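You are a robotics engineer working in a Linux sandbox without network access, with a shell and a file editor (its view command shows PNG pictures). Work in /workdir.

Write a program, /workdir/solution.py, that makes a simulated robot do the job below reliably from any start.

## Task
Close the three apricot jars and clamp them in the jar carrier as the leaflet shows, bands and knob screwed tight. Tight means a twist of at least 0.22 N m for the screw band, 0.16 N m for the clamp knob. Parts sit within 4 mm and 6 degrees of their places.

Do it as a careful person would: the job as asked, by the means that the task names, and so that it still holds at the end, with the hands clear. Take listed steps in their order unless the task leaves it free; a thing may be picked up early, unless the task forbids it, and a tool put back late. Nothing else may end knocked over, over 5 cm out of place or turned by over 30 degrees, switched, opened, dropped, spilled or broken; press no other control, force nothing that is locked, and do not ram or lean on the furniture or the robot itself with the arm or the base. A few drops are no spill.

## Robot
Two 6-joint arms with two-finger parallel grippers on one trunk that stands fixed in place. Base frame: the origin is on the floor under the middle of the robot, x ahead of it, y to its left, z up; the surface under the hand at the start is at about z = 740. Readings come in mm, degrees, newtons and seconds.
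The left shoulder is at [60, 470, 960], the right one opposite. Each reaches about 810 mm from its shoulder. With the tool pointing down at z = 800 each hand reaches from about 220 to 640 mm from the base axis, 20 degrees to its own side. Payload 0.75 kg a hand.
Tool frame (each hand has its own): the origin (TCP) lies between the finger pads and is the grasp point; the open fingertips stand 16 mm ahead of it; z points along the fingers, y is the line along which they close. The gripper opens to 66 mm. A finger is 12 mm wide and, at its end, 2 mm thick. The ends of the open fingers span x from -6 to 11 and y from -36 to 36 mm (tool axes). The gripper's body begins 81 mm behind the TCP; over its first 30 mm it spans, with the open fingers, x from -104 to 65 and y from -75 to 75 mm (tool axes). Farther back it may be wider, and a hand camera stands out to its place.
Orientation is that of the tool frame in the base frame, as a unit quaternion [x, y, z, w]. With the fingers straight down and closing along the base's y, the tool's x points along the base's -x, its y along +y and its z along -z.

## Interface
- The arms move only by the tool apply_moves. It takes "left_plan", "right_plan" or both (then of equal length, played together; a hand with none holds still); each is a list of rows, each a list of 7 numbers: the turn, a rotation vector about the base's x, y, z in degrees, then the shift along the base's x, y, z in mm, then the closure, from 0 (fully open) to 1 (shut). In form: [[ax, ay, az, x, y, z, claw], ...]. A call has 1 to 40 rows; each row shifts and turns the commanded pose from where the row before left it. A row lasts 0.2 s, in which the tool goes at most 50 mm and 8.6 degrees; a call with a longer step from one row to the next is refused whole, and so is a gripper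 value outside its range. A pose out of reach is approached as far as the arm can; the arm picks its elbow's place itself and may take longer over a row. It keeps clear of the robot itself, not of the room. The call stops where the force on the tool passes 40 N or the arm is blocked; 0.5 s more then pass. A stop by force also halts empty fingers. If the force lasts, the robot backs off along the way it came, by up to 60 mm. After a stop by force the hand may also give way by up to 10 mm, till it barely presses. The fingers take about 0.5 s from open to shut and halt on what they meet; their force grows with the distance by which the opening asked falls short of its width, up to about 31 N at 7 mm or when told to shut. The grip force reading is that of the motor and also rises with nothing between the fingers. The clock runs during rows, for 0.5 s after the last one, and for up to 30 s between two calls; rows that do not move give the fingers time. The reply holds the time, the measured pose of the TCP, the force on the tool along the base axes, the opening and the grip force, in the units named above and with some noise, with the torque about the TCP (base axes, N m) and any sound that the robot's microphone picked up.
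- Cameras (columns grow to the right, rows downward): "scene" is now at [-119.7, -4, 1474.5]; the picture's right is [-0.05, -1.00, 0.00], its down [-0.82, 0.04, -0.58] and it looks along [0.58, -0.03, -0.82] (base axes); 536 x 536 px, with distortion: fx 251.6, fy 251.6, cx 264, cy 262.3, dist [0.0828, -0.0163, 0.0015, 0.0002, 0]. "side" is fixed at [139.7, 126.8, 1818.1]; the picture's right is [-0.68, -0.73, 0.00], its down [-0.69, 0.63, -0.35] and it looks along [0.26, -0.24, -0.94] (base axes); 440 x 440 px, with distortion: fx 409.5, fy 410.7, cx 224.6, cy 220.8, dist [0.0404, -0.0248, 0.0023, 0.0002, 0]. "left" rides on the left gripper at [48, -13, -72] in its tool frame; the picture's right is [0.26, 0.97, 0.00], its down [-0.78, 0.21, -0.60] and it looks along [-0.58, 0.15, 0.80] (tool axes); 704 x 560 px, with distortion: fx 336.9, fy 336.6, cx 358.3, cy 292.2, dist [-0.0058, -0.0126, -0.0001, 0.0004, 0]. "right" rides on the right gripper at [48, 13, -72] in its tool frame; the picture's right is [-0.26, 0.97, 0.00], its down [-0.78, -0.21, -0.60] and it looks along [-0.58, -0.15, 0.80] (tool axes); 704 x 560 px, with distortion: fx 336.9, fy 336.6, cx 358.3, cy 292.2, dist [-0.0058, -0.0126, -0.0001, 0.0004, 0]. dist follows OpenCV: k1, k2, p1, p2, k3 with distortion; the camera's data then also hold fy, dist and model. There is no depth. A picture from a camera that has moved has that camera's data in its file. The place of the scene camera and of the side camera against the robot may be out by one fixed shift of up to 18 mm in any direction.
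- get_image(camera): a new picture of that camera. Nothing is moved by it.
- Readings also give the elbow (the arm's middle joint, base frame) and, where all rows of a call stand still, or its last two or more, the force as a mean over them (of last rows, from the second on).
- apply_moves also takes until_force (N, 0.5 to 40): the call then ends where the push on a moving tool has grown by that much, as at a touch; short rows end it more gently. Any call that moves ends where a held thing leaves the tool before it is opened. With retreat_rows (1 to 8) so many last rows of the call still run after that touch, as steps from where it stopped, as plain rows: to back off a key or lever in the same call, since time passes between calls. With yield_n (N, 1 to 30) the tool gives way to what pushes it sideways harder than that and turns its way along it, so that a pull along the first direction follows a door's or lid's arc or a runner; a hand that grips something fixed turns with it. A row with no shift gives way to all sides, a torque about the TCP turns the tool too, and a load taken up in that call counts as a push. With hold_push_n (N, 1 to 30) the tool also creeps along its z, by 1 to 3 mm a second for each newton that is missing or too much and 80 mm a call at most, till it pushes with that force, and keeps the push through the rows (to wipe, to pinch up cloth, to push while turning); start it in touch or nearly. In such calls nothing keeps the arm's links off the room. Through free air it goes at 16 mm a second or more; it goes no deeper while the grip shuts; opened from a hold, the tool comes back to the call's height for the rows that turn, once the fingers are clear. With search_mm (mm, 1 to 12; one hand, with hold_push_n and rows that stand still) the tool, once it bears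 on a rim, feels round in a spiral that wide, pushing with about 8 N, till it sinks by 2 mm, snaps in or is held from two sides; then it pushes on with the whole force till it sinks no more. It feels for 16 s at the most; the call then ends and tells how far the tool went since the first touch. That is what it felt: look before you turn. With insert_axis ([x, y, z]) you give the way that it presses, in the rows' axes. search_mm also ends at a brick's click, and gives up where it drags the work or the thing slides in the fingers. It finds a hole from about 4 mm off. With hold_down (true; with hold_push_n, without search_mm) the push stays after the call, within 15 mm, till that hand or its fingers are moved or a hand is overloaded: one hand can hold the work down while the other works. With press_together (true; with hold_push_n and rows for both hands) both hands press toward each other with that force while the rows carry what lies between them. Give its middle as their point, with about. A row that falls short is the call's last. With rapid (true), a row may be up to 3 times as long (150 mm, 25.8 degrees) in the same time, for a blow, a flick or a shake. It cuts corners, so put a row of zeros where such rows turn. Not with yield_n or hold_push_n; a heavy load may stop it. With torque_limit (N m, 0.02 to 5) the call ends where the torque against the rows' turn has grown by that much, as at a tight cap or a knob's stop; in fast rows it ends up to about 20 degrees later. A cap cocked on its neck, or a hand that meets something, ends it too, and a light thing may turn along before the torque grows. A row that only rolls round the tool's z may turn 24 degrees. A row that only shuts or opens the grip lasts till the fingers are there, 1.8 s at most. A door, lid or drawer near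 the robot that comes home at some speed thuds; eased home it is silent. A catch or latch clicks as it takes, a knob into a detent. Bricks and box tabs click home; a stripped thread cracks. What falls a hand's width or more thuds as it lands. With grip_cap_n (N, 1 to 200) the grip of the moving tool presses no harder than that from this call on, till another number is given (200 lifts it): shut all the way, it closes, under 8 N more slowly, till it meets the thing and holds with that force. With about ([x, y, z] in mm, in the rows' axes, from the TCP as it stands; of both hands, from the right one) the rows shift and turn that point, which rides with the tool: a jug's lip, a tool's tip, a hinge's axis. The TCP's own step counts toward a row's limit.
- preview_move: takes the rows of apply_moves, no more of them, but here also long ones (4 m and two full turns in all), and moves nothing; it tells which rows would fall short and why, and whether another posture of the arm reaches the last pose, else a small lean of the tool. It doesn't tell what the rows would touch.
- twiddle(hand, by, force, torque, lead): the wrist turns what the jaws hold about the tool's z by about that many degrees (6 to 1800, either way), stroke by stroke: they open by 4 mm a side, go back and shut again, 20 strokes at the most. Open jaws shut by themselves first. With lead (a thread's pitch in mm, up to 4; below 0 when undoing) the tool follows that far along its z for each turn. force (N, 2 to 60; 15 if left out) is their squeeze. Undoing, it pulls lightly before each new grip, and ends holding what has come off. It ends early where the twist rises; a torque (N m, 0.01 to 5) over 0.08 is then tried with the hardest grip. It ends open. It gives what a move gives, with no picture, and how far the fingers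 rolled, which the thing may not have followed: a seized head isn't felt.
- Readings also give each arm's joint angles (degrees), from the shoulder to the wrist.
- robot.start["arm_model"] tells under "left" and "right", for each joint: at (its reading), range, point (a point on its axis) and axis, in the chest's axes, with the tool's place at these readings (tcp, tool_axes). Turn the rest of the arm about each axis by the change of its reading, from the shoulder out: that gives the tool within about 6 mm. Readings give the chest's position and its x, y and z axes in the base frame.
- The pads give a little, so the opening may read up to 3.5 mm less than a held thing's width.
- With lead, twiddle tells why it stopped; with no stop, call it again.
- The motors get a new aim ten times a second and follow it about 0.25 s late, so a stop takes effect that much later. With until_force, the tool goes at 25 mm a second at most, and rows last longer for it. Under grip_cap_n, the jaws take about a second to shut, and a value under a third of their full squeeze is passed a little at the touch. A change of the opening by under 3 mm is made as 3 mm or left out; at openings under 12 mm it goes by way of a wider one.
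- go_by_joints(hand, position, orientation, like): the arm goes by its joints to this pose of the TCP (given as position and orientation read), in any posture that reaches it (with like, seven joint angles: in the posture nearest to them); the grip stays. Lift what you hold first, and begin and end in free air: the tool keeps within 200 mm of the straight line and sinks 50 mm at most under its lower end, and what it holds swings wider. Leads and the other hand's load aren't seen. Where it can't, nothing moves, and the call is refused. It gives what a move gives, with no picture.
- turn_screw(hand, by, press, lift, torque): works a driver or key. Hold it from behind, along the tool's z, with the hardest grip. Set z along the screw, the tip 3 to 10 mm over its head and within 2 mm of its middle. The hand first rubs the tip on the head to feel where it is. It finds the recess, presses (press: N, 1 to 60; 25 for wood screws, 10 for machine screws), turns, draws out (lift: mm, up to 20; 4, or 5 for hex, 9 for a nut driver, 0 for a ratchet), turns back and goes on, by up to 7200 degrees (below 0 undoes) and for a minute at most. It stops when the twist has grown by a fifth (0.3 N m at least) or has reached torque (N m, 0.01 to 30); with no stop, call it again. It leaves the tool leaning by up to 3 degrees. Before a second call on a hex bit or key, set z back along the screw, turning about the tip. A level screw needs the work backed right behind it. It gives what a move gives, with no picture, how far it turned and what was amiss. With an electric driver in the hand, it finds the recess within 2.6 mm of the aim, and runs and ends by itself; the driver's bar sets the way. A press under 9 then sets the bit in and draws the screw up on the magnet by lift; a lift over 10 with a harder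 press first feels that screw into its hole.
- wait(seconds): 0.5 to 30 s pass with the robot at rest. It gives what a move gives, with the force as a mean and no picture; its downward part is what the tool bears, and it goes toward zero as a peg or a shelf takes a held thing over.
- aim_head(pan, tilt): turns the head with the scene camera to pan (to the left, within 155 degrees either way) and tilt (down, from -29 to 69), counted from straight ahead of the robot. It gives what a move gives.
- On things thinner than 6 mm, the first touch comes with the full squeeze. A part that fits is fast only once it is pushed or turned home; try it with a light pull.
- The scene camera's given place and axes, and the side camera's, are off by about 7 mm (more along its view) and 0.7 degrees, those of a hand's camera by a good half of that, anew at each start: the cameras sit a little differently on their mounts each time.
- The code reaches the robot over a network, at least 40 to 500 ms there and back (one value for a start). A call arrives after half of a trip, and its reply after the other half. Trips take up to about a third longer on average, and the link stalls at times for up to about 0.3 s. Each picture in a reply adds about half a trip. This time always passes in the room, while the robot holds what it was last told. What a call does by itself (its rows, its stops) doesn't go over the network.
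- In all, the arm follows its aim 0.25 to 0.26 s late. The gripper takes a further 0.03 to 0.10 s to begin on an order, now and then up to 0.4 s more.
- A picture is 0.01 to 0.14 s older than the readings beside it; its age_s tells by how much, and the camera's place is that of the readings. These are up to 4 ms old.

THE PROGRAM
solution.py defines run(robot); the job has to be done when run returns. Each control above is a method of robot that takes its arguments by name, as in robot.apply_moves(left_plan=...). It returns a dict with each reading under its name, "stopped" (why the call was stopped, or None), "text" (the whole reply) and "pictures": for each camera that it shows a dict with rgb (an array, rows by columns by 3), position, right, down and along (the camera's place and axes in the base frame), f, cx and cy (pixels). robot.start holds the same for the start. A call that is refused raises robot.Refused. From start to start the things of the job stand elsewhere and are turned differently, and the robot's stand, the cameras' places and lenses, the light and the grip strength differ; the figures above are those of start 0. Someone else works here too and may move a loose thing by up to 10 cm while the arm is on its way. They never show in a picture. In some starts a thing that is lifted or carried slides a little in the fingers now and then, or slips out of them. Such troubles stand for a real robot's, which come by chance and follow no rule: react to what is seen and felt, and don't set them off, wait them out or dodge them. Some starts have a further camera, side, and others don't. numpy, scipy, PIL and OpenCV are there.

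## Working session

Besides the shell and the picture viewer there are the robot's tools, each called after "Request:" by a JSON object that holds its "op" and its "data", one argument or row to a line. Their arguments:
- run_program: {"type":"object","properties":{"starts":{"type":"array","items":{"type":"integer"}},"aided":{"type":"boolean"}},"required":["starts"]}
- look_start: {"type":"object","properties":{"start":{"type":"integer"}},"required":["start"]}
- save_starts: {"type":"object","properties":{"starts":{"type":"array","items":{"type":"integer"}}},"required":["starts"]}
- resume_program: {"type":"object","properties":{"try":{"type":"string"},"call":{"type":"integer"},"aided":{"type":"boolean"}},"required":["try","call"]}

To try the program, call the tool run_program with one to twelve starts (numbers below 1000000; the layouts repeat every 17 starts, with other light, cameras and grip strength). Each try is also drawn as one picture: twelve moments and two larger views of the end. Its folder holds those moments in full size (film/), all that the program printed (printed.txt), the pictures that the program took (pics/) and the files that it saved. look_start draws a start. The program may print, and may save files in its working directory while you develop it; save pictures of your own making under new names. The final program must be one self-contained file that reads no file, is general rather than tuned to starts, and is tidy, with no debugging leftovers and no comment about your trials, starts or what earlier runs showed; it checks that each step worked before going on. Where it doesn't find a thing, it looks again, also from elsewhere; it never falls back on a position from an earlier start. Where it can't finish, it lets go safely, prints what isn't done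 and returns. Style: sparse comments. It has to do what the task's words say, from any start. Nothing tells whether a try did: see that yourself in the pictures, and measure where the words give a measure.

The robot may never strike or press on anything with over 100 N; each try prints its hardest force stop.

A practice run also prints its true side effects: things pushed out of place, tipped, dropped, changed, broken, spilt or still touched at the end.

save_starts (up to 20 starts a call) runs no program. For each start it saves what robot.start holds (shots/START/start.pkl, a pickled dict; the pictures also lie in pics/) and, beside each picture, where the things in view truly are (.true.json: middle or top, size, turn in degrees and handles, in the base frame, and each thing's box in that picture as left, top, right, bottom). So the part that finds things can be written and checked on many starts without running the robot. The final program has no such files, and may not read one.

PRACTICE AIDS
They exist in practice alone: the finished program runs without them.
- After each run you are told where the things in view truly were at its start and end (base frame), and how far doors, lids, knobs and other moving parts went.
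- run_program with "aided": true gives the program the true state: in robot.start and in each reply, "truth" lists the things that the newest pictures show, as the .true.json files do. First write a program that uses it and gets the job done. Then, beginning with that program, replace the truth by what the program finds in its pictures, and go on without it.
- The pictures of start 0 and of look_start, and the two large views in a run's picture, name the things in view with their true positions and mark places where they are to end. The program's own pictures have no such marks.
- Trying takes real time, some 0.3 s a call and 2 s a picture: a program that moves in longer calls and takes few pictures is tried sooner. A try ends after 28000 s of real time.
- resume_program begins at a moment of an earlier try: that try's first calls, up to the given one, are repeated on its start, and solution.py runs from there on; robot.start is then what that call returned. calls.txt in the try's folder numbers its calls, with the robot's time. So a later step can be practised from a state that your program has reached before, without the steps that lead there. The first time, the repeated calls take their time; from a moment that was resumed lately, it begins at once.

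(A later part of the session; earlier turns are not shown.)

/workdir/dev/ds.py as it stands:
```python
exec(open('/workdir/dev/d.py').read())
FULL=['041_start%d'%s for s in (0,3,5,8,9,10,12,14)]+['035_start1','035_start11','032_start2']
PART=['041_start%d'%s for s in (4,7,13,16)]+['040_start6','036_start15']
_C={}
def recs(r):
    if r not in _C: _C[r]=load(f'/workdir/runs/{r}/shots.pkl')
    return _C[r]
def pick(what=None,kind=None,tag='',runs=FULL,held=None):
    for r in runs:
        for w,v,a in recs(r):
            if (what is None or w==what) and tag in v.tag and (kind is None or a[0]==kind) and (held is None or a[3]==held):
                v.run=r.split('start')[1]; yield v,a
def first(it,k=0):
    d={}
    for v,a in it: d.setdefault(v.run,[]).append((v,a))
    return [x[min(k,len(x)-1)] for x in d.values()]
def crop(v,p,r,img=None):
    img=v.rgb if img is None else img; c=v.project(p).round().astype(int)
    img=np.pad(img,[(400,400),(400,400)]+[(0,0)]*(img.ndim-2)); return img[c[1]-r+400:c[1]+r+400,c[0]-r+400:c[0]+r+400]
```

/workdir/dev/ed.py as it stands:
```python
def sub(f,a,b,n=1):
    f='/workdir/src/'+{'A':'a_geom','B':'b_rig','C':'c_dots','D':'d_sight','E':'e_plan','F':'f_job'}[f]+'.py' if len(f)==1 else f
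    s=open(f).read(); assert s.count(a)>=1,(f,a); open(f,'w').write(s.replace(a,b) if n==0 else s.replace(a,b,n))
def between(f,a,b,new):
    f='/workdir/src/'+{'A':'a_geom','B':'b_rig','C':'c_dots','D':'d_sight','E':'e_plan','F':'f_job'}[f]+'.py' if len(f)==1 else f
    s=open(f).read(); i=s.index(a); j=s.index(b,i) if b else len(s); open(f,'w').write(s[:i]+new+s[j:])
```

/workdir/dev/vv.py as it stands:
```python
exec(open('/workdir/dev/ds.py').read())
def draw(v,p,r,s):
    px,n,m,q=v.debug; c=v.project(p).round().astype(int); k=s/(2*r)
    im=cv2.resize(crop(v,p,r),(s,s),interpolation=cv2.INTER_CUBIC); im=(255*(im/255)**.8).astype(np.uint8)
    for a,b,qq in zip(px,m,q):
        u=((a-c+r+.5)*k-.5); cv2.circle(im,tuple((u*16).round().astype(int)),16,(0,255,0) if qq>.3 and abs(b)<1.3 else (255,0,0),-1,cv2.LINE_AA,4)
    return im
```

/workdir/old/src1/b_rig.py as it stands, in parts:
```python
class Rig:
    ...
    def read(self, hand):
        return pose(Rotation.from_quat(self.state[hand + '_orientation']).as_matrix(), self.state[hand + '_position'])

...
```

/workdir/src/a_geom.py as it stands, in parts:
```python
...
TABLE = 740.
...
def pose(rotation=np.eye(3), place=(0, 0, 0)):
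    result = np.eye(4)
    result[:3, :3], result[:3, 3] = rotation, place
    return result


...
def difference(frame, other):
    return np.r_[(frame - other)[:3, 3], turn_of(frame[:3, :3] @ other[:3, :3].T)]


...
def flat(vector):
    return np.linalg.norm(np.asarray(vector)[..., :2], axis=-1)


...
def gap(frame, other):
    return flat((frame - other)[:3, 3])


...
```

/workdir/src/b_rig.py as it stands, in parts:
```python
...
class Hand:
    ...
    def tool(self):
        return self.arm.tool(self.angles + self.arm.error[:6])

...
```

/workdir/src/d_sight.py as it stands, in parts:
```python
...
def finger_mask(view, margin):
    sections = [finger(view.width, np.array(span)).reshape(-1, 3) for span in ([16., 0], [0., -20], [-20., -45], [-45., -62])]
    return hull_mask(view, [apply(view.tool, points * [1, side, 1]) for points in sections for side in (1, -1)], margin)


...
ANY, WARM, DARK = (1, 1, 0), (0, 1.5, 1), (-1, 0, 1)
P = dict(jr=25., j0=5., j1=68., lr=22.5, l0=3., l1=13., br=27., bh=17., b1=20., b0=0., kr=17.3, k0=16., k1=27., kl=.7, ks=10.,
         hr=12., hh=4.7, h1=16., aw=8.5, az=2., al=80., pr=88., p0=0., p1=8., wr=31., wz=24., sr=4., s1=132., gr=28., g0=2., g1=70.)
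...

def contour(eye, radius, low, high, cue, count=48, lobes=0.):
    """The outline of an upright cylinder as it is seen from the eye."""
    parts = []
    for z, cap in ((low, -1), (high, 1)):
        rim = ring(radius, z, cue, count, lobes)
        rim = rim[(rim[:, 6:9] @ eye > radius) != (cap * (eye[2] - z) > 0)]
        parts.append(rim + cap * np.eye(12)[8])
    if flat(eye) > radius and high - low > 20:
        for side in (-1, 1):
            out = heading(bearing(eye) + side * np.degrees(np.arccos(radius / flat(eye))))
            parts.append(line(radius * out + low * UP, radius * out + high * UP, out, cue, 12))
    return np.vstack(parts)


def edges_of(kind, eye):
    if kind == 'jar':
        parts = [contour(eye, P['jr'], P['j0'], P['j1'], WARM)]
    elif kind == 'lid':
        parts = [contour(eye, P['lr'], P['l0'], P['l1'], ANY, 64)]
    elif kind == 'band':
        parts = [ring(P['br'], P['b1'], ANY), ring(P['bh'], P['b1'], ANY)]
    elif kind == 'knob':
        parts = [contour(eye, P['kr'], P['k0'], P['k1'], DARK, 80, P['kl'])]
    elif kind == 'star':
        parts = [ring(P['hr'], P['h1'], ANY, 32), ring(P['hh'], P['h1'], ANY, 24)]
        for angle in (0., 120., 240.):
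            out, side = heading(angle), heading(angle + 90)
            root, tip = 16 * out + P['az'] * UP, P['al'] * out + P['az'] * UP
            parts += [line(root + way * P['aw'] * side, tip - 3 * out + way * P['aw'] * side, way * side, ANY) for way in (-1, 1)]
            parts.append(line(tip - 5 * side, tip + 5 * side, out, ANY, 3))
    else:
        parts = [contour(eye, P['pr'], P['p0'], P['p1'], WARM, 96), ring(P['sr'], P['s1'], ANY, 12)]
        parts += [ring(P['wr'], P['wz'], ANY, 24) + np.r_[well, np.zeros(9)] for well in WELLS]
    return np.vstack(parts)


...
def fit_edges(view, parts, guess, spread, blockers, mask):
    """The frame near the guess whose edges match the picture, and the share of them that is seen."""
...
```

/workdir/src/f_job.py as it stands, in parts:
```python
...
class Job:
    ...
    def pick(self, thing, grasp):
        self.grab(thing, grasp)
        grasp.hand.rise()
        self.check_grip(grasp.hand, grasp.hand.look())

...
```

View /workdir/tmp/m.png

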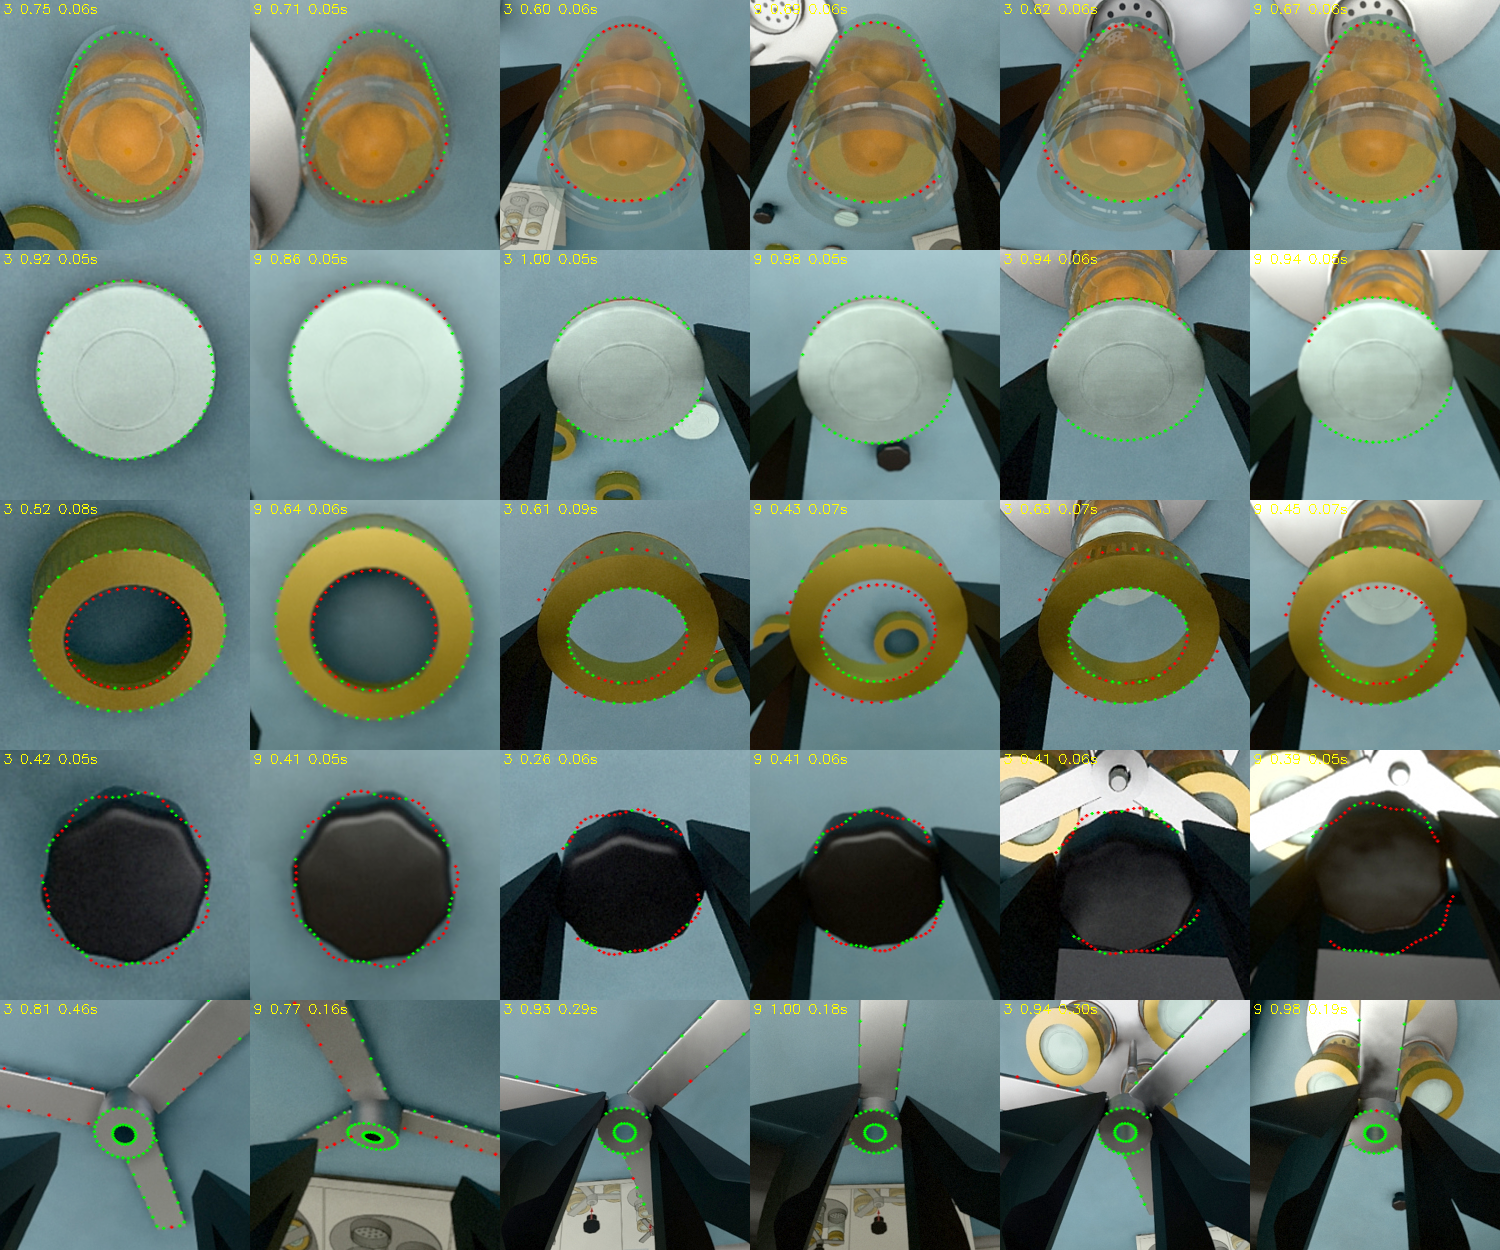

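```bash
cd /workdir; python - <<'E'
exec(open('/workdir/dev/ed.py').read())
sub('D',"parts = [contour(eye, P['jr'], P['j0'], P['j1'], WARM)]","""parts = [contour(eye, P['jr'], P['j0'], P['j2'], WARM, ends=(1, 0)), contour(eye, P['jt'], P['j1'] - 1, P['j1'], WARM, ends=(0, 1)),
                 contour(eye, P['gr'], P['g0'], P['g1'], DARK, ends=(1, 0))]""")
sub('D',"def contour(eye, radius, low, high, cue, count=48, lobes=0.):","def contour(eye, radius, low, high, cue, count=48, lobes=0., ends=(1, 1)):")
sub('D',"    for z, cap in ((low, -1), (high, 1)):\n","    for z, cap in np.array([(low, -1), (high, 1)])[np.flatnonzero(ends)]:\n")
sub('D',"P = dict(jr=25., j0=5., j1=68.,","P = dict(jr=24.5, j0=7., j2=66., jt=22., j1=76.,")
sub('D',"bh=17.","bh=17.8")
E
cat > dev/tune.py <<'E'
exec(open('/workdir/dev/vv.py').read())
from scipy.optimize import minimize
kind=sys.argv[1]; keys=sys.argv[2].split(',')
S=[]
for tag,held,k in (('shift/pick/grab',False,0),('fit/pick/grab',False,0),('fit/pick',True,0),('offer',True,1)):
    if kind=='knob' and tag=='offer': continue
    for v,a in first(pick('measure',kind,tag,FULL[:8],held),k):
        sp=list(a[2]); sp[3]=12 if kind=='knob' else sp[3]
        if not held: sp[1]=.5
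        m=finger_mask(v,1); f,s=fit_edges(v,[(kind,np.eye(4))],a[1],sp,[],m)
        if s<.2 or gap(f,a[1])>12: continue
        g=f.copy()
        if not held: g[2,3]=TABLE
        else: g=pose(a[1][:3,:3] if kind not in('knob','star') else f[:3,:3],f[:3,3])
        S.append((v,g,(1.5,.4,0,1) if not held else (1.5,2,1.5,1),m))
def cost(x):
    P.update(zip(keys,x)); c=[]
    for v,g,sp,m in S:
        fit_edges(v,[(kind,np.eye(4))],g,sp,[],m); _,_,mm,q=v.debug; c.append(np.mean(q*np.exp(-.5*(mm/.9)**2)))
    return -np.mean(c)
x0=np.array([P[k] for k in keys]); print(len(S),cost(x0))
st=np.array([.2 if k=='kl' else .6 if k[1] in 'rhtw' else 2 for k in keys])
r=minimize(cost,x0,method='Nelder-Mead',options=dict(maxfev=int(sys.argv[3]),initial_simplex=np.vstack([x0,x0+np.diag(st)])))
print(kind,r.fun,dict(zip(keys,r.x.round(2).tolist())))
E
export OMP_NUM_THREADS=1 OPENBLAS_NUM_THREADS=1; (python dev/tune.py jar jr,j0,jt,j1,gr,g0 130; python dev/tune.py lid lr,l0,l1 50) > tmp/a.txt 2>&1 & (python dev/tune.py band br,bh,b1 50; python dev/tune.py knob kr,k0,k1,kl 70; python dev/tune.py star hr,hh,h1,aw,az,al 100) > tmp/b.txt 2>&1; wait; cat tmp/a.txt tmp/b.txt
```

```text
29 -0.37758398397745324
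jar -0.4680427625351605 {'jr': 25.06, 'j0': 6.84, 'jt': 21.47, 'j1': 76.22, 'gr': 27.75, 'g0': 3.54}
29 -0.6261803590896887
lid -0.7421510349696266 {'lr': 23.08, 'l0': 5.56, 'l1': 9.79}
30 -0.7675318724917439
band -0.7947426066975299 {'br': 26.86, 'bh': 17.83, 'b1': 20.3}
21 -0.600032636210892
knob -0.6462818262408436 {'kr': 17.08, 'k0': 17.48, 'k1': 27.97, 'kl': 0.52}
29 -0.667017424119222
star -0.728621870690058 {'hr': 11.89, 'hh': 4.68, 'h1': 15.53, 'aw': 8.74, 'az': 3.24, 'al': 79.51}
```

```bash
cd /workdir; python - <<'E'
exec(open('/workdir/dev/ed.py').read())
between('D',"P = dict(","def edge_rows","""P = dict(jr=25., j0=6.5, j2=66., jt=21.5, j1=76., lr=22.5, l0=8.5, l1=12.7, br=26.9, bh=17.85, b1=20., kr=17.1, k0=17.3, k1=27.7, kl=.55,
         hr=11.9, hh=4.68, h1=15.7, aw=8.75, az=3., al=79.5, pr=88., p0=0., p1=8., wr=31., wz=24., sr=4., s1=132., gr=27.75, g0=3.5, g1=70.)


""")
E
cat > dev/ev.py <<'E'
exec(open('/workdir/dev/vv.py').read())
def q(x): x=np.array(x); return '%s ±%s'%(np.median(x,0).round(1),(1.5*np.median(np.abs(x-np.median(x,0)),0)).round(1))
for kind in sys.argv[1:]:
    T=[];H=[];D=[];Sup={'table':[],'pick':[],'offer':[]};Y=[]
    for r in FULL[:8]:
        last=None
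        for v,a in pick('measure',kind,'',[r]):
            if 'inspect' in v.tag: continue
            sp=list(a[2]); sp[3]=12 if kind=='knob' and (not a[3] or last is None) else sp[3]
            g=a[1] if not(a[3] and last is not None) else v.tool@last
            f,s=fit_edges(v,[(kind,np.eye(4))],g,sp,[],finger_mask(v,1))
            if not a[3]:
                last=None; Sup['table'].append(s); T.append(f[2,3]-TABLE); continue
            G=np.linalg.inv(v.tool)@f; Sup['offer' if 'offer' in v.tag else 'pick'].append(s)
            if last is None: H.append([f[2,3]-a[1][2,3],G[1,3],*difference(f,a[1])[3:5]@v.tool[:2,:2]])
            else: D.append(difference(G,last)[:5])
            last=G
    print(kind,'table z',q(T),'| held dz,y,tilt',q(H),'| repeat',q(D),'max',np.sort(np.abs(D),0)[-3].round(1))
    print('   support',{k:np.quantile(x,[0,.05,.5]).round(2).tolist() for k,x in Sup.items()})
E
export OMP_NUM_THREADS=1; python dev/ev.py jar lid > tmp/a.txt & python dev/ev.py band knob star > tmp/b.txt; wait; cat tmp/a.txt tmp/b.txt | tr -s ' '
```

```text
band table z 0.2 ±1.6 | held dz,y,tilt [0.3 0.1 0.1 0.1] ±[1.7 0.3 0.2 0.2] | repeat [ 0. 0. -0. -0. 0.1] ±[0.1 0. 0.1 0.2 0.2] max [0.4 0.1 0.3 0.4 0.6]
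 support {'table': [0.97, 0.97, 1.0], 'pick': [0.98, 0.98, 1.0], 'offer': [0.94, 0.95, 0.99]}
knob table z -0.9 ±1.4 | held dz,y,tilt [-0.7 0. 0.3 -0.4] ±[1.7 0.6 0.6 0.8] | repeat [ 0.1 -0.1 0.1 0.2 0.2] ±[0.3 0.2 0.9 0.6 1.2] max [0.6 0.5 3.5 1.4 2.7]
 support {'table': [0.5, 0.52, 0.96], 'pick': [0.77, 0.81, 0.97], 'offer': [0.52, 0.52, 0.61]}
star table z -0.1 ±1.6 | held dz,y,tilt [ 0.3 0. -0.1 -0. ] ±[1.8 0.4 0.5 0.7] | repeat [-0. -0. 0. 0.1 -0.1] ±[0.2 0.1 0.2 0.1 0.2] max [0.5 0.4 0.7 0.7 0.8]
 support {'table': [0.91, 0.92, 0.99], 'pick': [0.77, 0.79, 0.98], 'offer': [0.77, 0.88, 0.95]}
```

```bash
cd /workdir; cat tmp/a.txt; timeout 300 python dev/ev.py jar lid | tr -s ' '; cat > dev/t10.py <<'E'
exec(open('/workdir/dev/vv.py').read())
for r in FULL:
    o=[]
    for v,a in pick('measure','band','grab',[r]):
        f,s=fit_edges(v,[('band',np.eye(4))],a[1],a[2],[],finger_mask(v,1)); o.append('%s%d:%.1f'%(v.side[0],flat(f[:2,3]-[60,-470 if v.side=='right' else 470]),f[2,3]-TABLE))
    for v,a in pick('measure','band','fit/inspect',[r]):
        f,s=fit_edges(v,[('band',np.eye(4))],a[1],a[2],[],finger_mask(v,1)); o.append('S%s:%.1f'%(v.side[0],f[2,3]-834))
    for v,a in pick('measure','star','grab',[r]):
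        f,s=fit_edges(v,[('star',np.eye(4))],a[1],a[2],[],finger_mask(v,1)); o.append('*%s%d:%.1f'%(v.side[0],flat(f[:2,3]-[60,-470 if v.side=='right' else 470]),f[2,3]-TABLE))
    print(r,*o)
E
python dev/t10.py
```

```text
jar table z -0.1 ±0.9 | held dz,y,tilt [ 3.1 -0.1 0. 0.3] ±[1.4 0.5 0.3 0.3] | repeat [ 0. 0. -0.1 -0. -0.1] ±[0.1 0.1 0.1 0.1 0.1] max [0.3 0.3 0.8 0.4 0.4]
 support {'table': [0.04, 0.27, 0.6], 'pick': [0.5, 0.54, 0.82], 'offer': [0.55, 0.6, 0.69]}
lid table z 0.1 ±1.1 | held dz,y,tilt [ 0.6 0.1 0.1 -0.5] ±[1.9 0.3 0.6 0.8] | repeat [-0. 0. 0. 0. 0.] ±[0.2 0.1 0.2 0.3 0.5] max [0.8 0.3 1.2 1.2 1.6]
 support {'table': [0.0, 0.91, 1.0], 'pick': [0.89, 0.91, 1.0], 'offer': [0.9, 0.92, 0.99]}
041_start0 r301:-1.2 r430:-2.7 r497:-1.9 Sr:0.1 Sr:0.4 Sr:0.2 *l531:-1.7
041_start3 r572:-0.9 r330:1.3 r534:0.8 r631:0.4 r524:0.9 Sr:-0.9 Sr:-1.1 Sr:-0.6 *l612:-0.9 *l526:-1.2
041_start5 r313:0.2 r450:0.3 r583:0.2 r523:0.4 Sr:-0.7 Sr:0.2 Sr:-0.2 *l529:0.7
041_start8 r481:-1.8 r560:-2.7 r562:-2.2 Sr:-0.2 Sr:0.5 Sr:0.4 *l612:0.4 *l527:-0.4
041_start9 r464:-0.4 r563:0.0 r514:-0.2 r577:-0.1 r507:-0.5 Sr:-0.4 Sr:0.0 Sr:-0.1 *l714:1.6 *l531:0.1
041_start10 r235:1.3 r502:3.7 r627:5.9 r528:3.8 Sr:-0.3 Sr:-1.0 Sr:-0.6 *l629:-0.9 *l521:-1.2
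041_start12 r460:0.0 r537:-0.1 r616:-0.4 r521:0.2 Sr:-0.6 Sr:-0.2 Sr:-0.2 *l583:1.1 *l522:1.0 *l520:1.0
041_start14 r363:1.7 r648:2.4 r524:2.5 r669:2.2 r517:1.8 Sr:-1.4 Sr:-2.0 Sr:-1.1 *l512:-1.5
035_start1 Sr:-0.3 Sr:0.5 Sl:0.5
035_start11 Sr:-0.2 Sr:-0.4 Sr:0.5
032_start2 Sr:-0.0 Sr:-0.3 Sr:0.0
```

```bash
cd /workdir; ls; wc -l src/*.py dev/*.py; cat dev/mk.sh
```

```text
dev
old
out.txt
pics
runs
shots
shots.pkl
solution.py
src
start0
tmp
   186 src/a_geom.py
   253 src/b_rig.py
    76 src/c_dots.py
   188 src/d_sight.py
   105 src/e_plan.py
   488 src/f_job.py
    40 dev/b2.py
    43 dev/base.py
    36 dev/coll.py
    42 dev/d.py
    19 dev/ds.py
     6 dev/ed.py
    19 dev/ev.py
    19 dev/kin.py
    13 dev/lay.py
    68 dev/log.py
    15 dev/mont.py
    15 dev/stub.py
    15 dev/t1.py
    10 dev/t10.py
    23 dev/t2.py
    45 dev/t3.py
    47 dev/t4.py
    15 dev/t5.py
    12 dev/t6.py
    22 dev/t7.py
     8 dev/t8.py
    13 dev/t9.py
     8 dev/tr.py
    24 dev/tune.py
    25 dev/vis.py
     7 dev/vv.py
    56 dev/x1.py
    27 dev/x10.py
     8 dev/x11.py
    36 dev/x12.py
    16 dev/x13.py
    18 dev/x14.py
    14 dev/x2.py
    16 dev/x3.py
    13 dev/x4.py
    26 dev/x5.py
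    20 dev/x6.py
    23 dev/x7.py
    10 dev/x8.py
    11 dev/x9.py
   103 dev/x_common.py
  2302 total
mk() { cat src/[a-f]_*.py "$@" > solution.py; }
res() { r=$(ls -d runs/$(printf %03d $1)_*); printf "\nRESUME = pickle.load(open('/workdir/$r/state_$2.pkl', 'rb')); RESUME['call'] = $2; RESUME['count'] = ${3:-99}\n" >> solution.py; }
```

```bash
cd /workdir; cat src/a_geom.py src/b_rig.py
```

```text
from collections import namedtuple

import cv2
import numpy as np
from scipy import ndimage
from scipy.optimize import least_squares
from scipy.spatial import cKDTree
from scipy.spatial.transform import Rotation

HANDS = ('left', 'right')
UP = np.array([0., 0., 1.])
TABLE = 740.

# In mm. grip is the TCP's height over the foot; bodies are upright cylinders (radius, height).
Shape = namedtuple('Shape', 'count radius height grip width opening bodies')
SHAPES = {
    'carrier': Shape(1, 88, 132, 120, 7.5, 28, [(88, 24), (5, 132)]),
    'jar': Shape(3, 28, 90, 66, 54.7, 66, [(28, 90)]),
    'lid': Shape(3, 22.5, 13, 20, 43.9, 62, [(23, 13)]),
    'band': Shape(3, 27, 20, 20, 52.4, 66, [(27, 20)]),
    'star': Shape(1, 80, 16, 21, 22.3, 42, [(80, 3), (12, 16)]),
    'knob': Shape(1, 18, 28, 26, 34.3, 54, [(18, 28)]),
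}
SEAT = {'jar': 8, 'lid': 92, 'band': 88, 'star': 108, 'knob': 124.5}    # the foot's height in the full carrier
HEAVY = {'carrier': 530, 'jar': 570}    # how far an arm is best stretched with them
WELL_OFFSET = 52.
Thing = namedtuple('Thing', 'kind frame')


def turn(vector):
    return Rotation.from_rotvec(vector, degrees=True).as_matrix()


def turn_of(matrix):
    return Rotation.from_matrix(matrix).as_rotvec(degrees=True)


def pose(rotation=np.eye(3), place=(0, 0, 0)):
    result = np.eye(4)
    result[:3, :3], result[:3, 3] = rotation, place
    return result


def shifted(frame, by):
    return pose(frame[:3, :3], frame[:3, 3] + by)


def raised(frame, height):
    return shifted(frame, UP * max(height - frame[2, 3], 0))


def difference(frame, other):
    return np.r_[(frame - other)[:3, 3], turn_of(frame[:3, :3] @ other[:3, :3].T)]


def apply(frame, points):
    return np.asarray(points, float) @ frame[:3, :3].T + frame[:3, 3]


def heading(angle):
    angle = np.radians(angle)
    return np.stack([np.cos(angle), np.sin(angle), 0 * angle], -1)


def bearing(vector):
    return np.degrees(np.arctan2(vector[1], vector[0]))


def wrap(angle, period=360.):
    return (angle + period / 2) % period - period / 2


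def flat(vector):
    return np.linalg.norm(np.asarray(vector)[..., :2], axis=-1)


def upright(place, yaw=0.):
    return pose(turn(UP * yaw), place)


def yaw_of(frame):
    return bearing(frame[:3, 0])


def tilt_of(frame):
    return np.degrees(np.arccos(min(frame[2, 2], 1)))


def gap(frame, other):
    return flat((frame - other)[:3, 3])


def downward(yaw, lean=0.):
    """Tool axes with the camera looking toward yaw and the fingers leaning that way."""
    return turn(UP * yaw) @ turn([0, 180 - lean, 0])


def carry_height(kind=None):
    return TABLE + {'carrier': 235, 'jar': 218}.get(kind, 190)


class Arm:
    """An arm's kinematics, with joint angles counted about +z and +y, and its calibrated errors."""

    def __init__(self, start, side):
        model = start['arm_model'][side]
        self.joints = [j for j, axis in enumerate(model['axis']) if any(axis)]
        at, limits, points, axes = (np.array(model[key], float)[self.joints] for key in ('at', 'range', 'point', 'axis'))
        self.signs = np.where([1, 0, 0, 1, 0, 1], np.sign(axes[0, 2]), 1)
        self.low, self.high = limits.T + np.outer([1, -1], [7, 1, 5, 7, 3, 7])
        self.shoulder = points[1] + start['chest position']
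        upper = points[2] - points[1]
        self.kink = bearing([upper[2], upper @ heading(at[0] * self.signs[0])]) - at[1]
        self.upper, self.fore, self.hand = np.linalg.norm([upper, points[4] - points[2], model['tcp'] - points[4]], axis=1)
        read = pose(Rotation.from_quat(start[side + '_orientation']).as_matrix(), start[side + '_position'])
        self.mount = np.linalg.inv(read) @ camera_pose(start['pictures'][side])
        self.error = np.zeros(12)

    def tool(self, angles):
        swing, lift, bend = angles[:3]
        forearm = Rotation.from_euler('ZY', [swing, lift + bend], degrees=True)
        axes = (forearm * Rotation.from_euler('ZYZ', angles[3:], degrees=True)).as_matrix()
        slope = np.radians(lift + self.kink)
        elbow = self.shoulder + self.upper * (np.sin(slope) * heading(swing) + np.cos(slope) * UP)
        return pose(axes, elbow + self.fore * forearm.apply(UP) + self.hand * axes[:, 2])

    def jacobian(self, angles):
        """The tool's shift and turn for a degree of each joint."""
        tool = self.tool(angles)
        return np.array([difference(self.tool(angles + nudge), tool) for nudge in .01 * np.eye(6)]).T / .01

    def stretch(self, goal):
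        return np.linalg.norm(goal[:3, 3] - self.hand * goal[:3, 2] - self.shoulder)

    def solve(self, goal, like=np.zeros(6)):
        wrist, span = goal[:3, 3] - self.hand * goal[:3, 2] - self.shoulder, self.stretch(goal)
        swing, slope = bearing(wrist), bearing([wrist[2], flat(wrist)])
        above, below = (np.degrees(np.arccos(np.clip((near ** 2 + span ** 2 - far ** 2) / (2 * near * span), -1, 1)))
                        for near, far in ((self.upper, self.fore), (self.fore, self.upper)))
        local = Rotation.from_euler('ZY', [swing, slope + below], degrees=True).as_matrix().T @ goal[:3, :3]
        twist = like[3] + wrap(bearing(local[:, 2]) - like[3], 180)
        local = turn(-UP * twist) @ local
        return np.array([swing, slope - above - self.kink, above + below + self.kink, twist,
                         bearing([local[2, 2], local[0, 2]]), bearing([local[1, 1], local[1, 0]])])

    def reaches(self, goal, like=np.zeros(6), limit=590):
        angles = self.solve(goal, like)
        return self.stretch(goal) < limit and np.all((self.low < angles) & (angles < self.high))

    def camera(self, angles, read, error=None):
        """The true pose of the hand's camera, from the pose that is read."""
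        error = self.error if error is None else error
        bend = self.tool(angles + error[:6]) @ np.linalg.inv(self.tool(angles))
        return bend @ read @ pose(turn(error[6:9]), error[9:])


def camera_pose(picture):
    axes = np.array([picture['right'], picture['down'], picture['along']], float).T
    return pose(Rotation.from_matrix(axes).as_matrix(), picture['position'])


class View:
    """A picture with its lens and the pose of its camera."""

    def __init__(self, picture):
        self.rgb = np.asarray(picture['rgb'])
        self.read = self.pose = camera_pose(picture)
        self.lens = np.array([[picture['f'], 0, picture['cx']],
                              [0, picture.get('fy', picture['f']), picture['cy']], [0, 0, 1.]])
        self.dist = np.array(picture.get('dist', np.zeros(5)), float)

    def project(self, points, frame=None):
        frame = self.pose if frame is None else frame
        local = (np.asarray(points, float) - frame[:3, 3]) @ frame[:3, :3]
        x, y = np.moveaxis(np.clip(local[..., :2] / np.maximum(local[..., 2:], 1), -1.6, 1.6), -1, 0)
        k1, k2, p1, p2, k3 = self.dist
        r = x * x + y * y
        gain = 1 + r * (k1 + r * (k2 + r * k3))
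        bent = np.stack([x * gain + 2 * p1 * x * y + p2 * (r + 2 * x * x),
                         y * gain + 2 * p2 * x * y + p1 * (r + 2 * y * y)], -1)
        return bent * np.diag(self.lens)[:2] + self.lens[:2, 2]

    def on_plane(self, pixels, z):
        rays = cv2.undistortPoints(np.asarray(pixels, float).reshape(-1, 1, 2), self.lens, self.dist)[:, 0]
        rays = np.c_[rays, np.ones(len(rays))] @ self.pose[:3, :3].T
        return self.pose[:3, 3] + rays * ((z - self.pose[2, 3]) / np.minimum(rays[:, 2:], -1e-3))


STIFFNESS = np.array([.75, 4.6, 4., 1.36, .65, .18])    # N m a degree
ROLL = np.eye(6)[5]


class Trouble(Exception):
    """A step did not work."""


class Stopped(Trouble):
    """A move ended early."""


class Link:
    """The robot and its newest readings."""

    def __init__(self, robot):
        self.robot, self.state = robot, robot.start

    def call(self, name, **arguments):
        try:
            self.state = getattr(self.robot, name)(**arguments)
        except self.robot.Refused as refusal:
            raise Trouble(f'{name} was refused: {refusal}') from None
        return self.state

    def look(self, camera):
        return View(self.robot.get_image(camera=camera)['pictures'][camera])


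class Hand:
    """An arm that is moved and read in true coordinates.

    Its soft joints come to rest short of their command, by an amount that depends on the way
    they last turned. The command is tracked here and leads each joint by that amount.
    """

    def __init__(self, link, side):
        self.link, self.side = link, side
        self.arm = Arm(link.state, side)
        self.claw = 0.
        self.command = self.angles
        self.sag = np.zeros(6)
        self.load = None    # the thing held, with its frame in the tool's
        self.parked, self.unsure = False, False

    def reading(self, name):
        return np.array(self.link.state[f'{self.side}_{name}'])

    @property
    def angles(self):
        read = pose(Rotation.from_quat(self.reading('orientation')).as_matrix(), self.reading('position'))
        angles = self.reading('joint angles')[self.arm.joints] * self.arm.signs
        weighted = np.r_[self.arm.jacobian(angles), np.eye(6)]
        return angles + np.linalg.lstsq(weighted, np.r_[difference(read, self.arm.tool(angles)), np.zeros(6)], rcond=None)[0]

    @property
    def tool(self):
        return self.arm.tool(self.angles + self.arm.error[:6])

    @property
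    def width(self):
        return float(self.reading('gripper_width'))

    @property
    def twist(self):
        return -float(self.reading('moment') @ self.tool[:3, 2])

    @property
    def speed(self):
        return 35. if not self.load else 15. if self.load.kind == 'carrier' else 25.

    def look(self):
        view, arm = self.link.look(self.side), self.arm
        view.side, view.width = self.side, self.width
        view.angles = self.reading('joint angles')[arm.joints] * arm.signs
        return self.placed(view)

    def placed(self, view):
        """The view with the true poses of its camera and the tool."""
        arm = self.arm
        view.pose = arm.camera(view.angles, view.read)
        view.tool = view.pose @ np.linalg.inv(arm.mount @ pose(turn(arm.error[6:9]), arm.error[9:]))
        return view

    def lag(self, angles, way):
        """How far the command leads joints that turn down (-1), stand (0) or turn up (1)."""
        lever = np.sin(np.radians([angles[1] + self.arm.kink, angles[1] + angles[2]])) @ [.76, .52]
        middle = np.array([0, -.1 - 1.08 * lever, -.47, 0, 0, 0]) + self.sag
        return middle + way * np.array([.12, .1 + .78 * lever, .39, .18, .17, .19])

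    def learn(self, rates, wanted):
        self.sag = np.clip(self.sag + rates * np.clip(wanted - self.angles, -.8, .8), -1.2, 1.2)

    def send(self, commands, rest=1, **options):
        rows, last = [], self.arm.tool(self.command)
        for command in commands:
            aim = self.arm.tool(command)
            step = np.r_[turn_of(aim[:3, :3] @ last[:3, :3].T), (aim - last)[:3, 3]]
            count = int(max(np.linalg.norm(step[:3]) / 8.4, np.linalg.norm(step[3:]) / 48)) + 1
            rows += [[*map(float, step / count), self.claw]] * count
            last, self.command = aim, command
        rows += [[0.] * 6 + [self.claw]] * rest
        self.parked = False
        for first in range(0, len(rows), 40):
            reply = self.link.call('apply_moves', **{self.side + '_plan': rows[first:first + 40]}, **options)
            if reply['stopped'] or 'out of reach' in reply['text']:
                self.command = self.angles + self.lag(self.angles, 0) + ROLL * self.twist / STIFFNESS
                self.unsure = True
                if not reply['stopped']:
                    log('short', reply['text'].split('out of reach')[1][:150].split('\n')[0])
                    return
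                raise Stopped(f'the {self.side} arm was {reply["stopped"].split(";")[0]}')

    def path(self, start, goal, speed):
        """True joint angles along an arc about the shoulder, with a gentle start and end."""
        arm = self.arm
        end = arm.solve(goal, start)
        ends = np.array([arm.tool(start)[:3, 3], goal[:3, 3]]) - arm.shoulder
        polar = np.c_[bearing(ends.T), flat(ends), ends[:, 2]]
        count = int(max(np.linalg.norm(ends[1] - ends[0]) / speed, np.abs(end - start).max() / 6)) + 1
        for part in np.arange(1, count + 1) / count:
            part = (part + part * part * (3 - 2 * part)) / 2
            like, (azimuth, radius, height) = start + part * (end - start), polar[0] + part * (polar[1] - polar[0])
            between = pose(arm.tool(like)[:3, :3], arm.shoulder + radius * heading(azimuth) + height * UP)
            yield arm.solve(between, like) if arm.stretch(between) < 597 else like

    def move(self, *goals, speed=35., free=True):
        offsets, commands, way = self.arm.error[:6], [], np.zeros(6)
        last = self.angles + offsets
        for goal in goals:
            if not self.arm.reaches(goal, last, 599):
                raise Trouble(f'the {self.side} arm does not reach {goal[:3, 3].round()}')
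            for angles in self.path(last, goal, speed):
                way = np.where(np.abs(angles - last) > .03, np.sign(angles - last), way)
                commands.append(angles - offsets + self.lag(angles, way))
                last = angles
        self.send(commands)
        if free:
            self.learn(.5 * np.abs(way), last - offsets)

    def nudge(self, goal, free=True):
        """A small step; shoulder and elbow, which stick, are left standing where the other joints will do."""
        start = self.angles
        angles = start + self.arm.error[:6]
        weights = np.array([1, 1, .5, 1.2, 1.2, .5])
        jacobian = weights[:, None] * self.arm.jacobian(angles)
        miss, options = weights * difference(goal, self.arm.tool(angles)), []
        for shoulder, elbow in ((0, 0), (1, 0), (1, 1)):
            step = np.linalg.lstsq(jacobian * [1, shoulder, elbow, 1, 1, 1], miss, rcond=None)[0]
            options.append((np.sum((jacobian @ step - miss) ** 2) + .3 * shoulder + .5 * elbow, list(step)))
        step = np.array(min(options)[1])
        way = np.sign(step) * (np.abs(step) > .03)
        self.send([start + part * step + self.lag(angles, way) for part in (.1, .4, .7, 1)])
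        if free:
            self.learn(.25 * np.abs(way), start + step)

    def miss(self, goal):
        return difference(goal, self.tool)

    def settle(self, goal, side=.5, height=1.5, angle=.7):
        for count in range(12):
            miss = self.miss(goal)
            if flat(miss) < side and abs(miss[2]) < height and np.linalg.norm(miss[3:]) < angle:
                return
            if np.abs(miss).max() < 6:
                self.nudge(goal)
            elif count < 4:
                self.move(goal, speed=12.)
        if np.abs(self.miss(goal)).max() > 4:
            raise Trouble(f'the {self.side} hand does not get to its place')

    def lower(self, goal):
        """Small steps down until the goal or a touch; tells how high above the goal it ended."""
        stalls = 0
        while stalls < 2 and (height := -self.miss(goal)[2]) > .7:
            try:
                self.nudge(shifted(goal, UP * (max(height - 3.5, -1) - 2.5 * stalls)), free=False)
            except Stopped:
                if self.width < SHAPES[self.load.kind].width - 4:
                    raise
            stalls = stalls + 1 if height + self.miss(goal)[2] < .7 else 0
        return -self.miss(goal)[2]

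    def wiggle(self):
        start = self.bearing_down(4)
        self.send([start + ROLL * angle for angle in (0, 6, 0, -6, 0)])

    def highest(self, goal, height):
        """The goal raised to the height, or as near to it as the arm reaches."""
        while height > goal[2, 3] and not self.arm.reaches(raised(goal, height), self.angles, 596):
            height -= 3
        return raised(goal, height)

    def rise(self):
        height = carry_height(self.load and self.load.kind)
        if self.tool[2, 3] < height - 15:
            top = self.highest(self.tool, height)
            self.move(self.highest(self.tool, min(self.tool[2, 3] + 25, height)), top, speed=self.speed * .7)
        if self.unsure:
            self.jump(shifted(self.tool, 3 * UP), self.angles)

    def travel(self, goal):
        """Up, across and down to the goal."""
        self.rise()
        self.move(self.highest(goal, carry_height(self.load and self.load.kind)), goal, speed=self.speed)

    def park(self):
        if not self.parked:
            self.rise()
            self.jump(pose(downward(0), [290, .92 * self.arm.shoulder[1], TABLE + 270]))
            self.parked = True

    def jump(self, goal, like=np.zeros(6), halvings=2):
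        """Goes by the joints, which also tells what the command is."""
        angles = self.arm.solve(goal, like) - self.arm.error[:6]
        self.sag[:] = 0
        command = angles + self.lag(angles, np.sign(angles - self.angles) * (np.abs(angles - self.angles) > .1))
        aim = self.arm.tool(command)
        try:
            self.link.call('go_by_joints', hand=self.side, position=aim[:3, 3].tolist(),
                           orientation=Rotation.from_matrix(aim[:3, :3]).as_quat().tolist(),
                           like=np.insert(command * self.arm.signs, 2, 0).tolist())
        except Trouble:
            if not halvings:
                raise
            log('halving')
            halfway = (self.angles + angles) / 2
            self.jump(raised(self.arm.tool(halfway), max(goal[2, 3], self.tool[2, 3])), halfway, halvings - 1)
            return self.jump(goal, like, halvings - 1)
        self.command, self.parked, self.unsure = command, False, False

    def bearing_down(self, force):
        """The command that holds the arm where it is and pushes straight down."""
        angles = self.angles
        torques = -force * np.degrees(self.arm.jacobian(angles)[2]) / 1000
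        return angles + torques / STIFFNESS + self.lag(angles, np.sign(torques) * (np.abs(torques) > .1))

    def roll(self, angle, start, step=8., **options):
        count = int(abs(angle) / step) + 1
        self.send([start + ROLL * angle * (k + 1) / count for k in range(count)], **options)

    def grip(self, opening=0.):
        self.claw = float(np.clip(1 - opening / 66, 0, 1))
        self.send([], rest=4)
        return self.width

    def release(self, opening):
        """Takes the strain off the arm, so that it does not spring away, and opens."""
        self.send([self.bearing_down(0)])
        self.load = None
        self.grip(opening)
```

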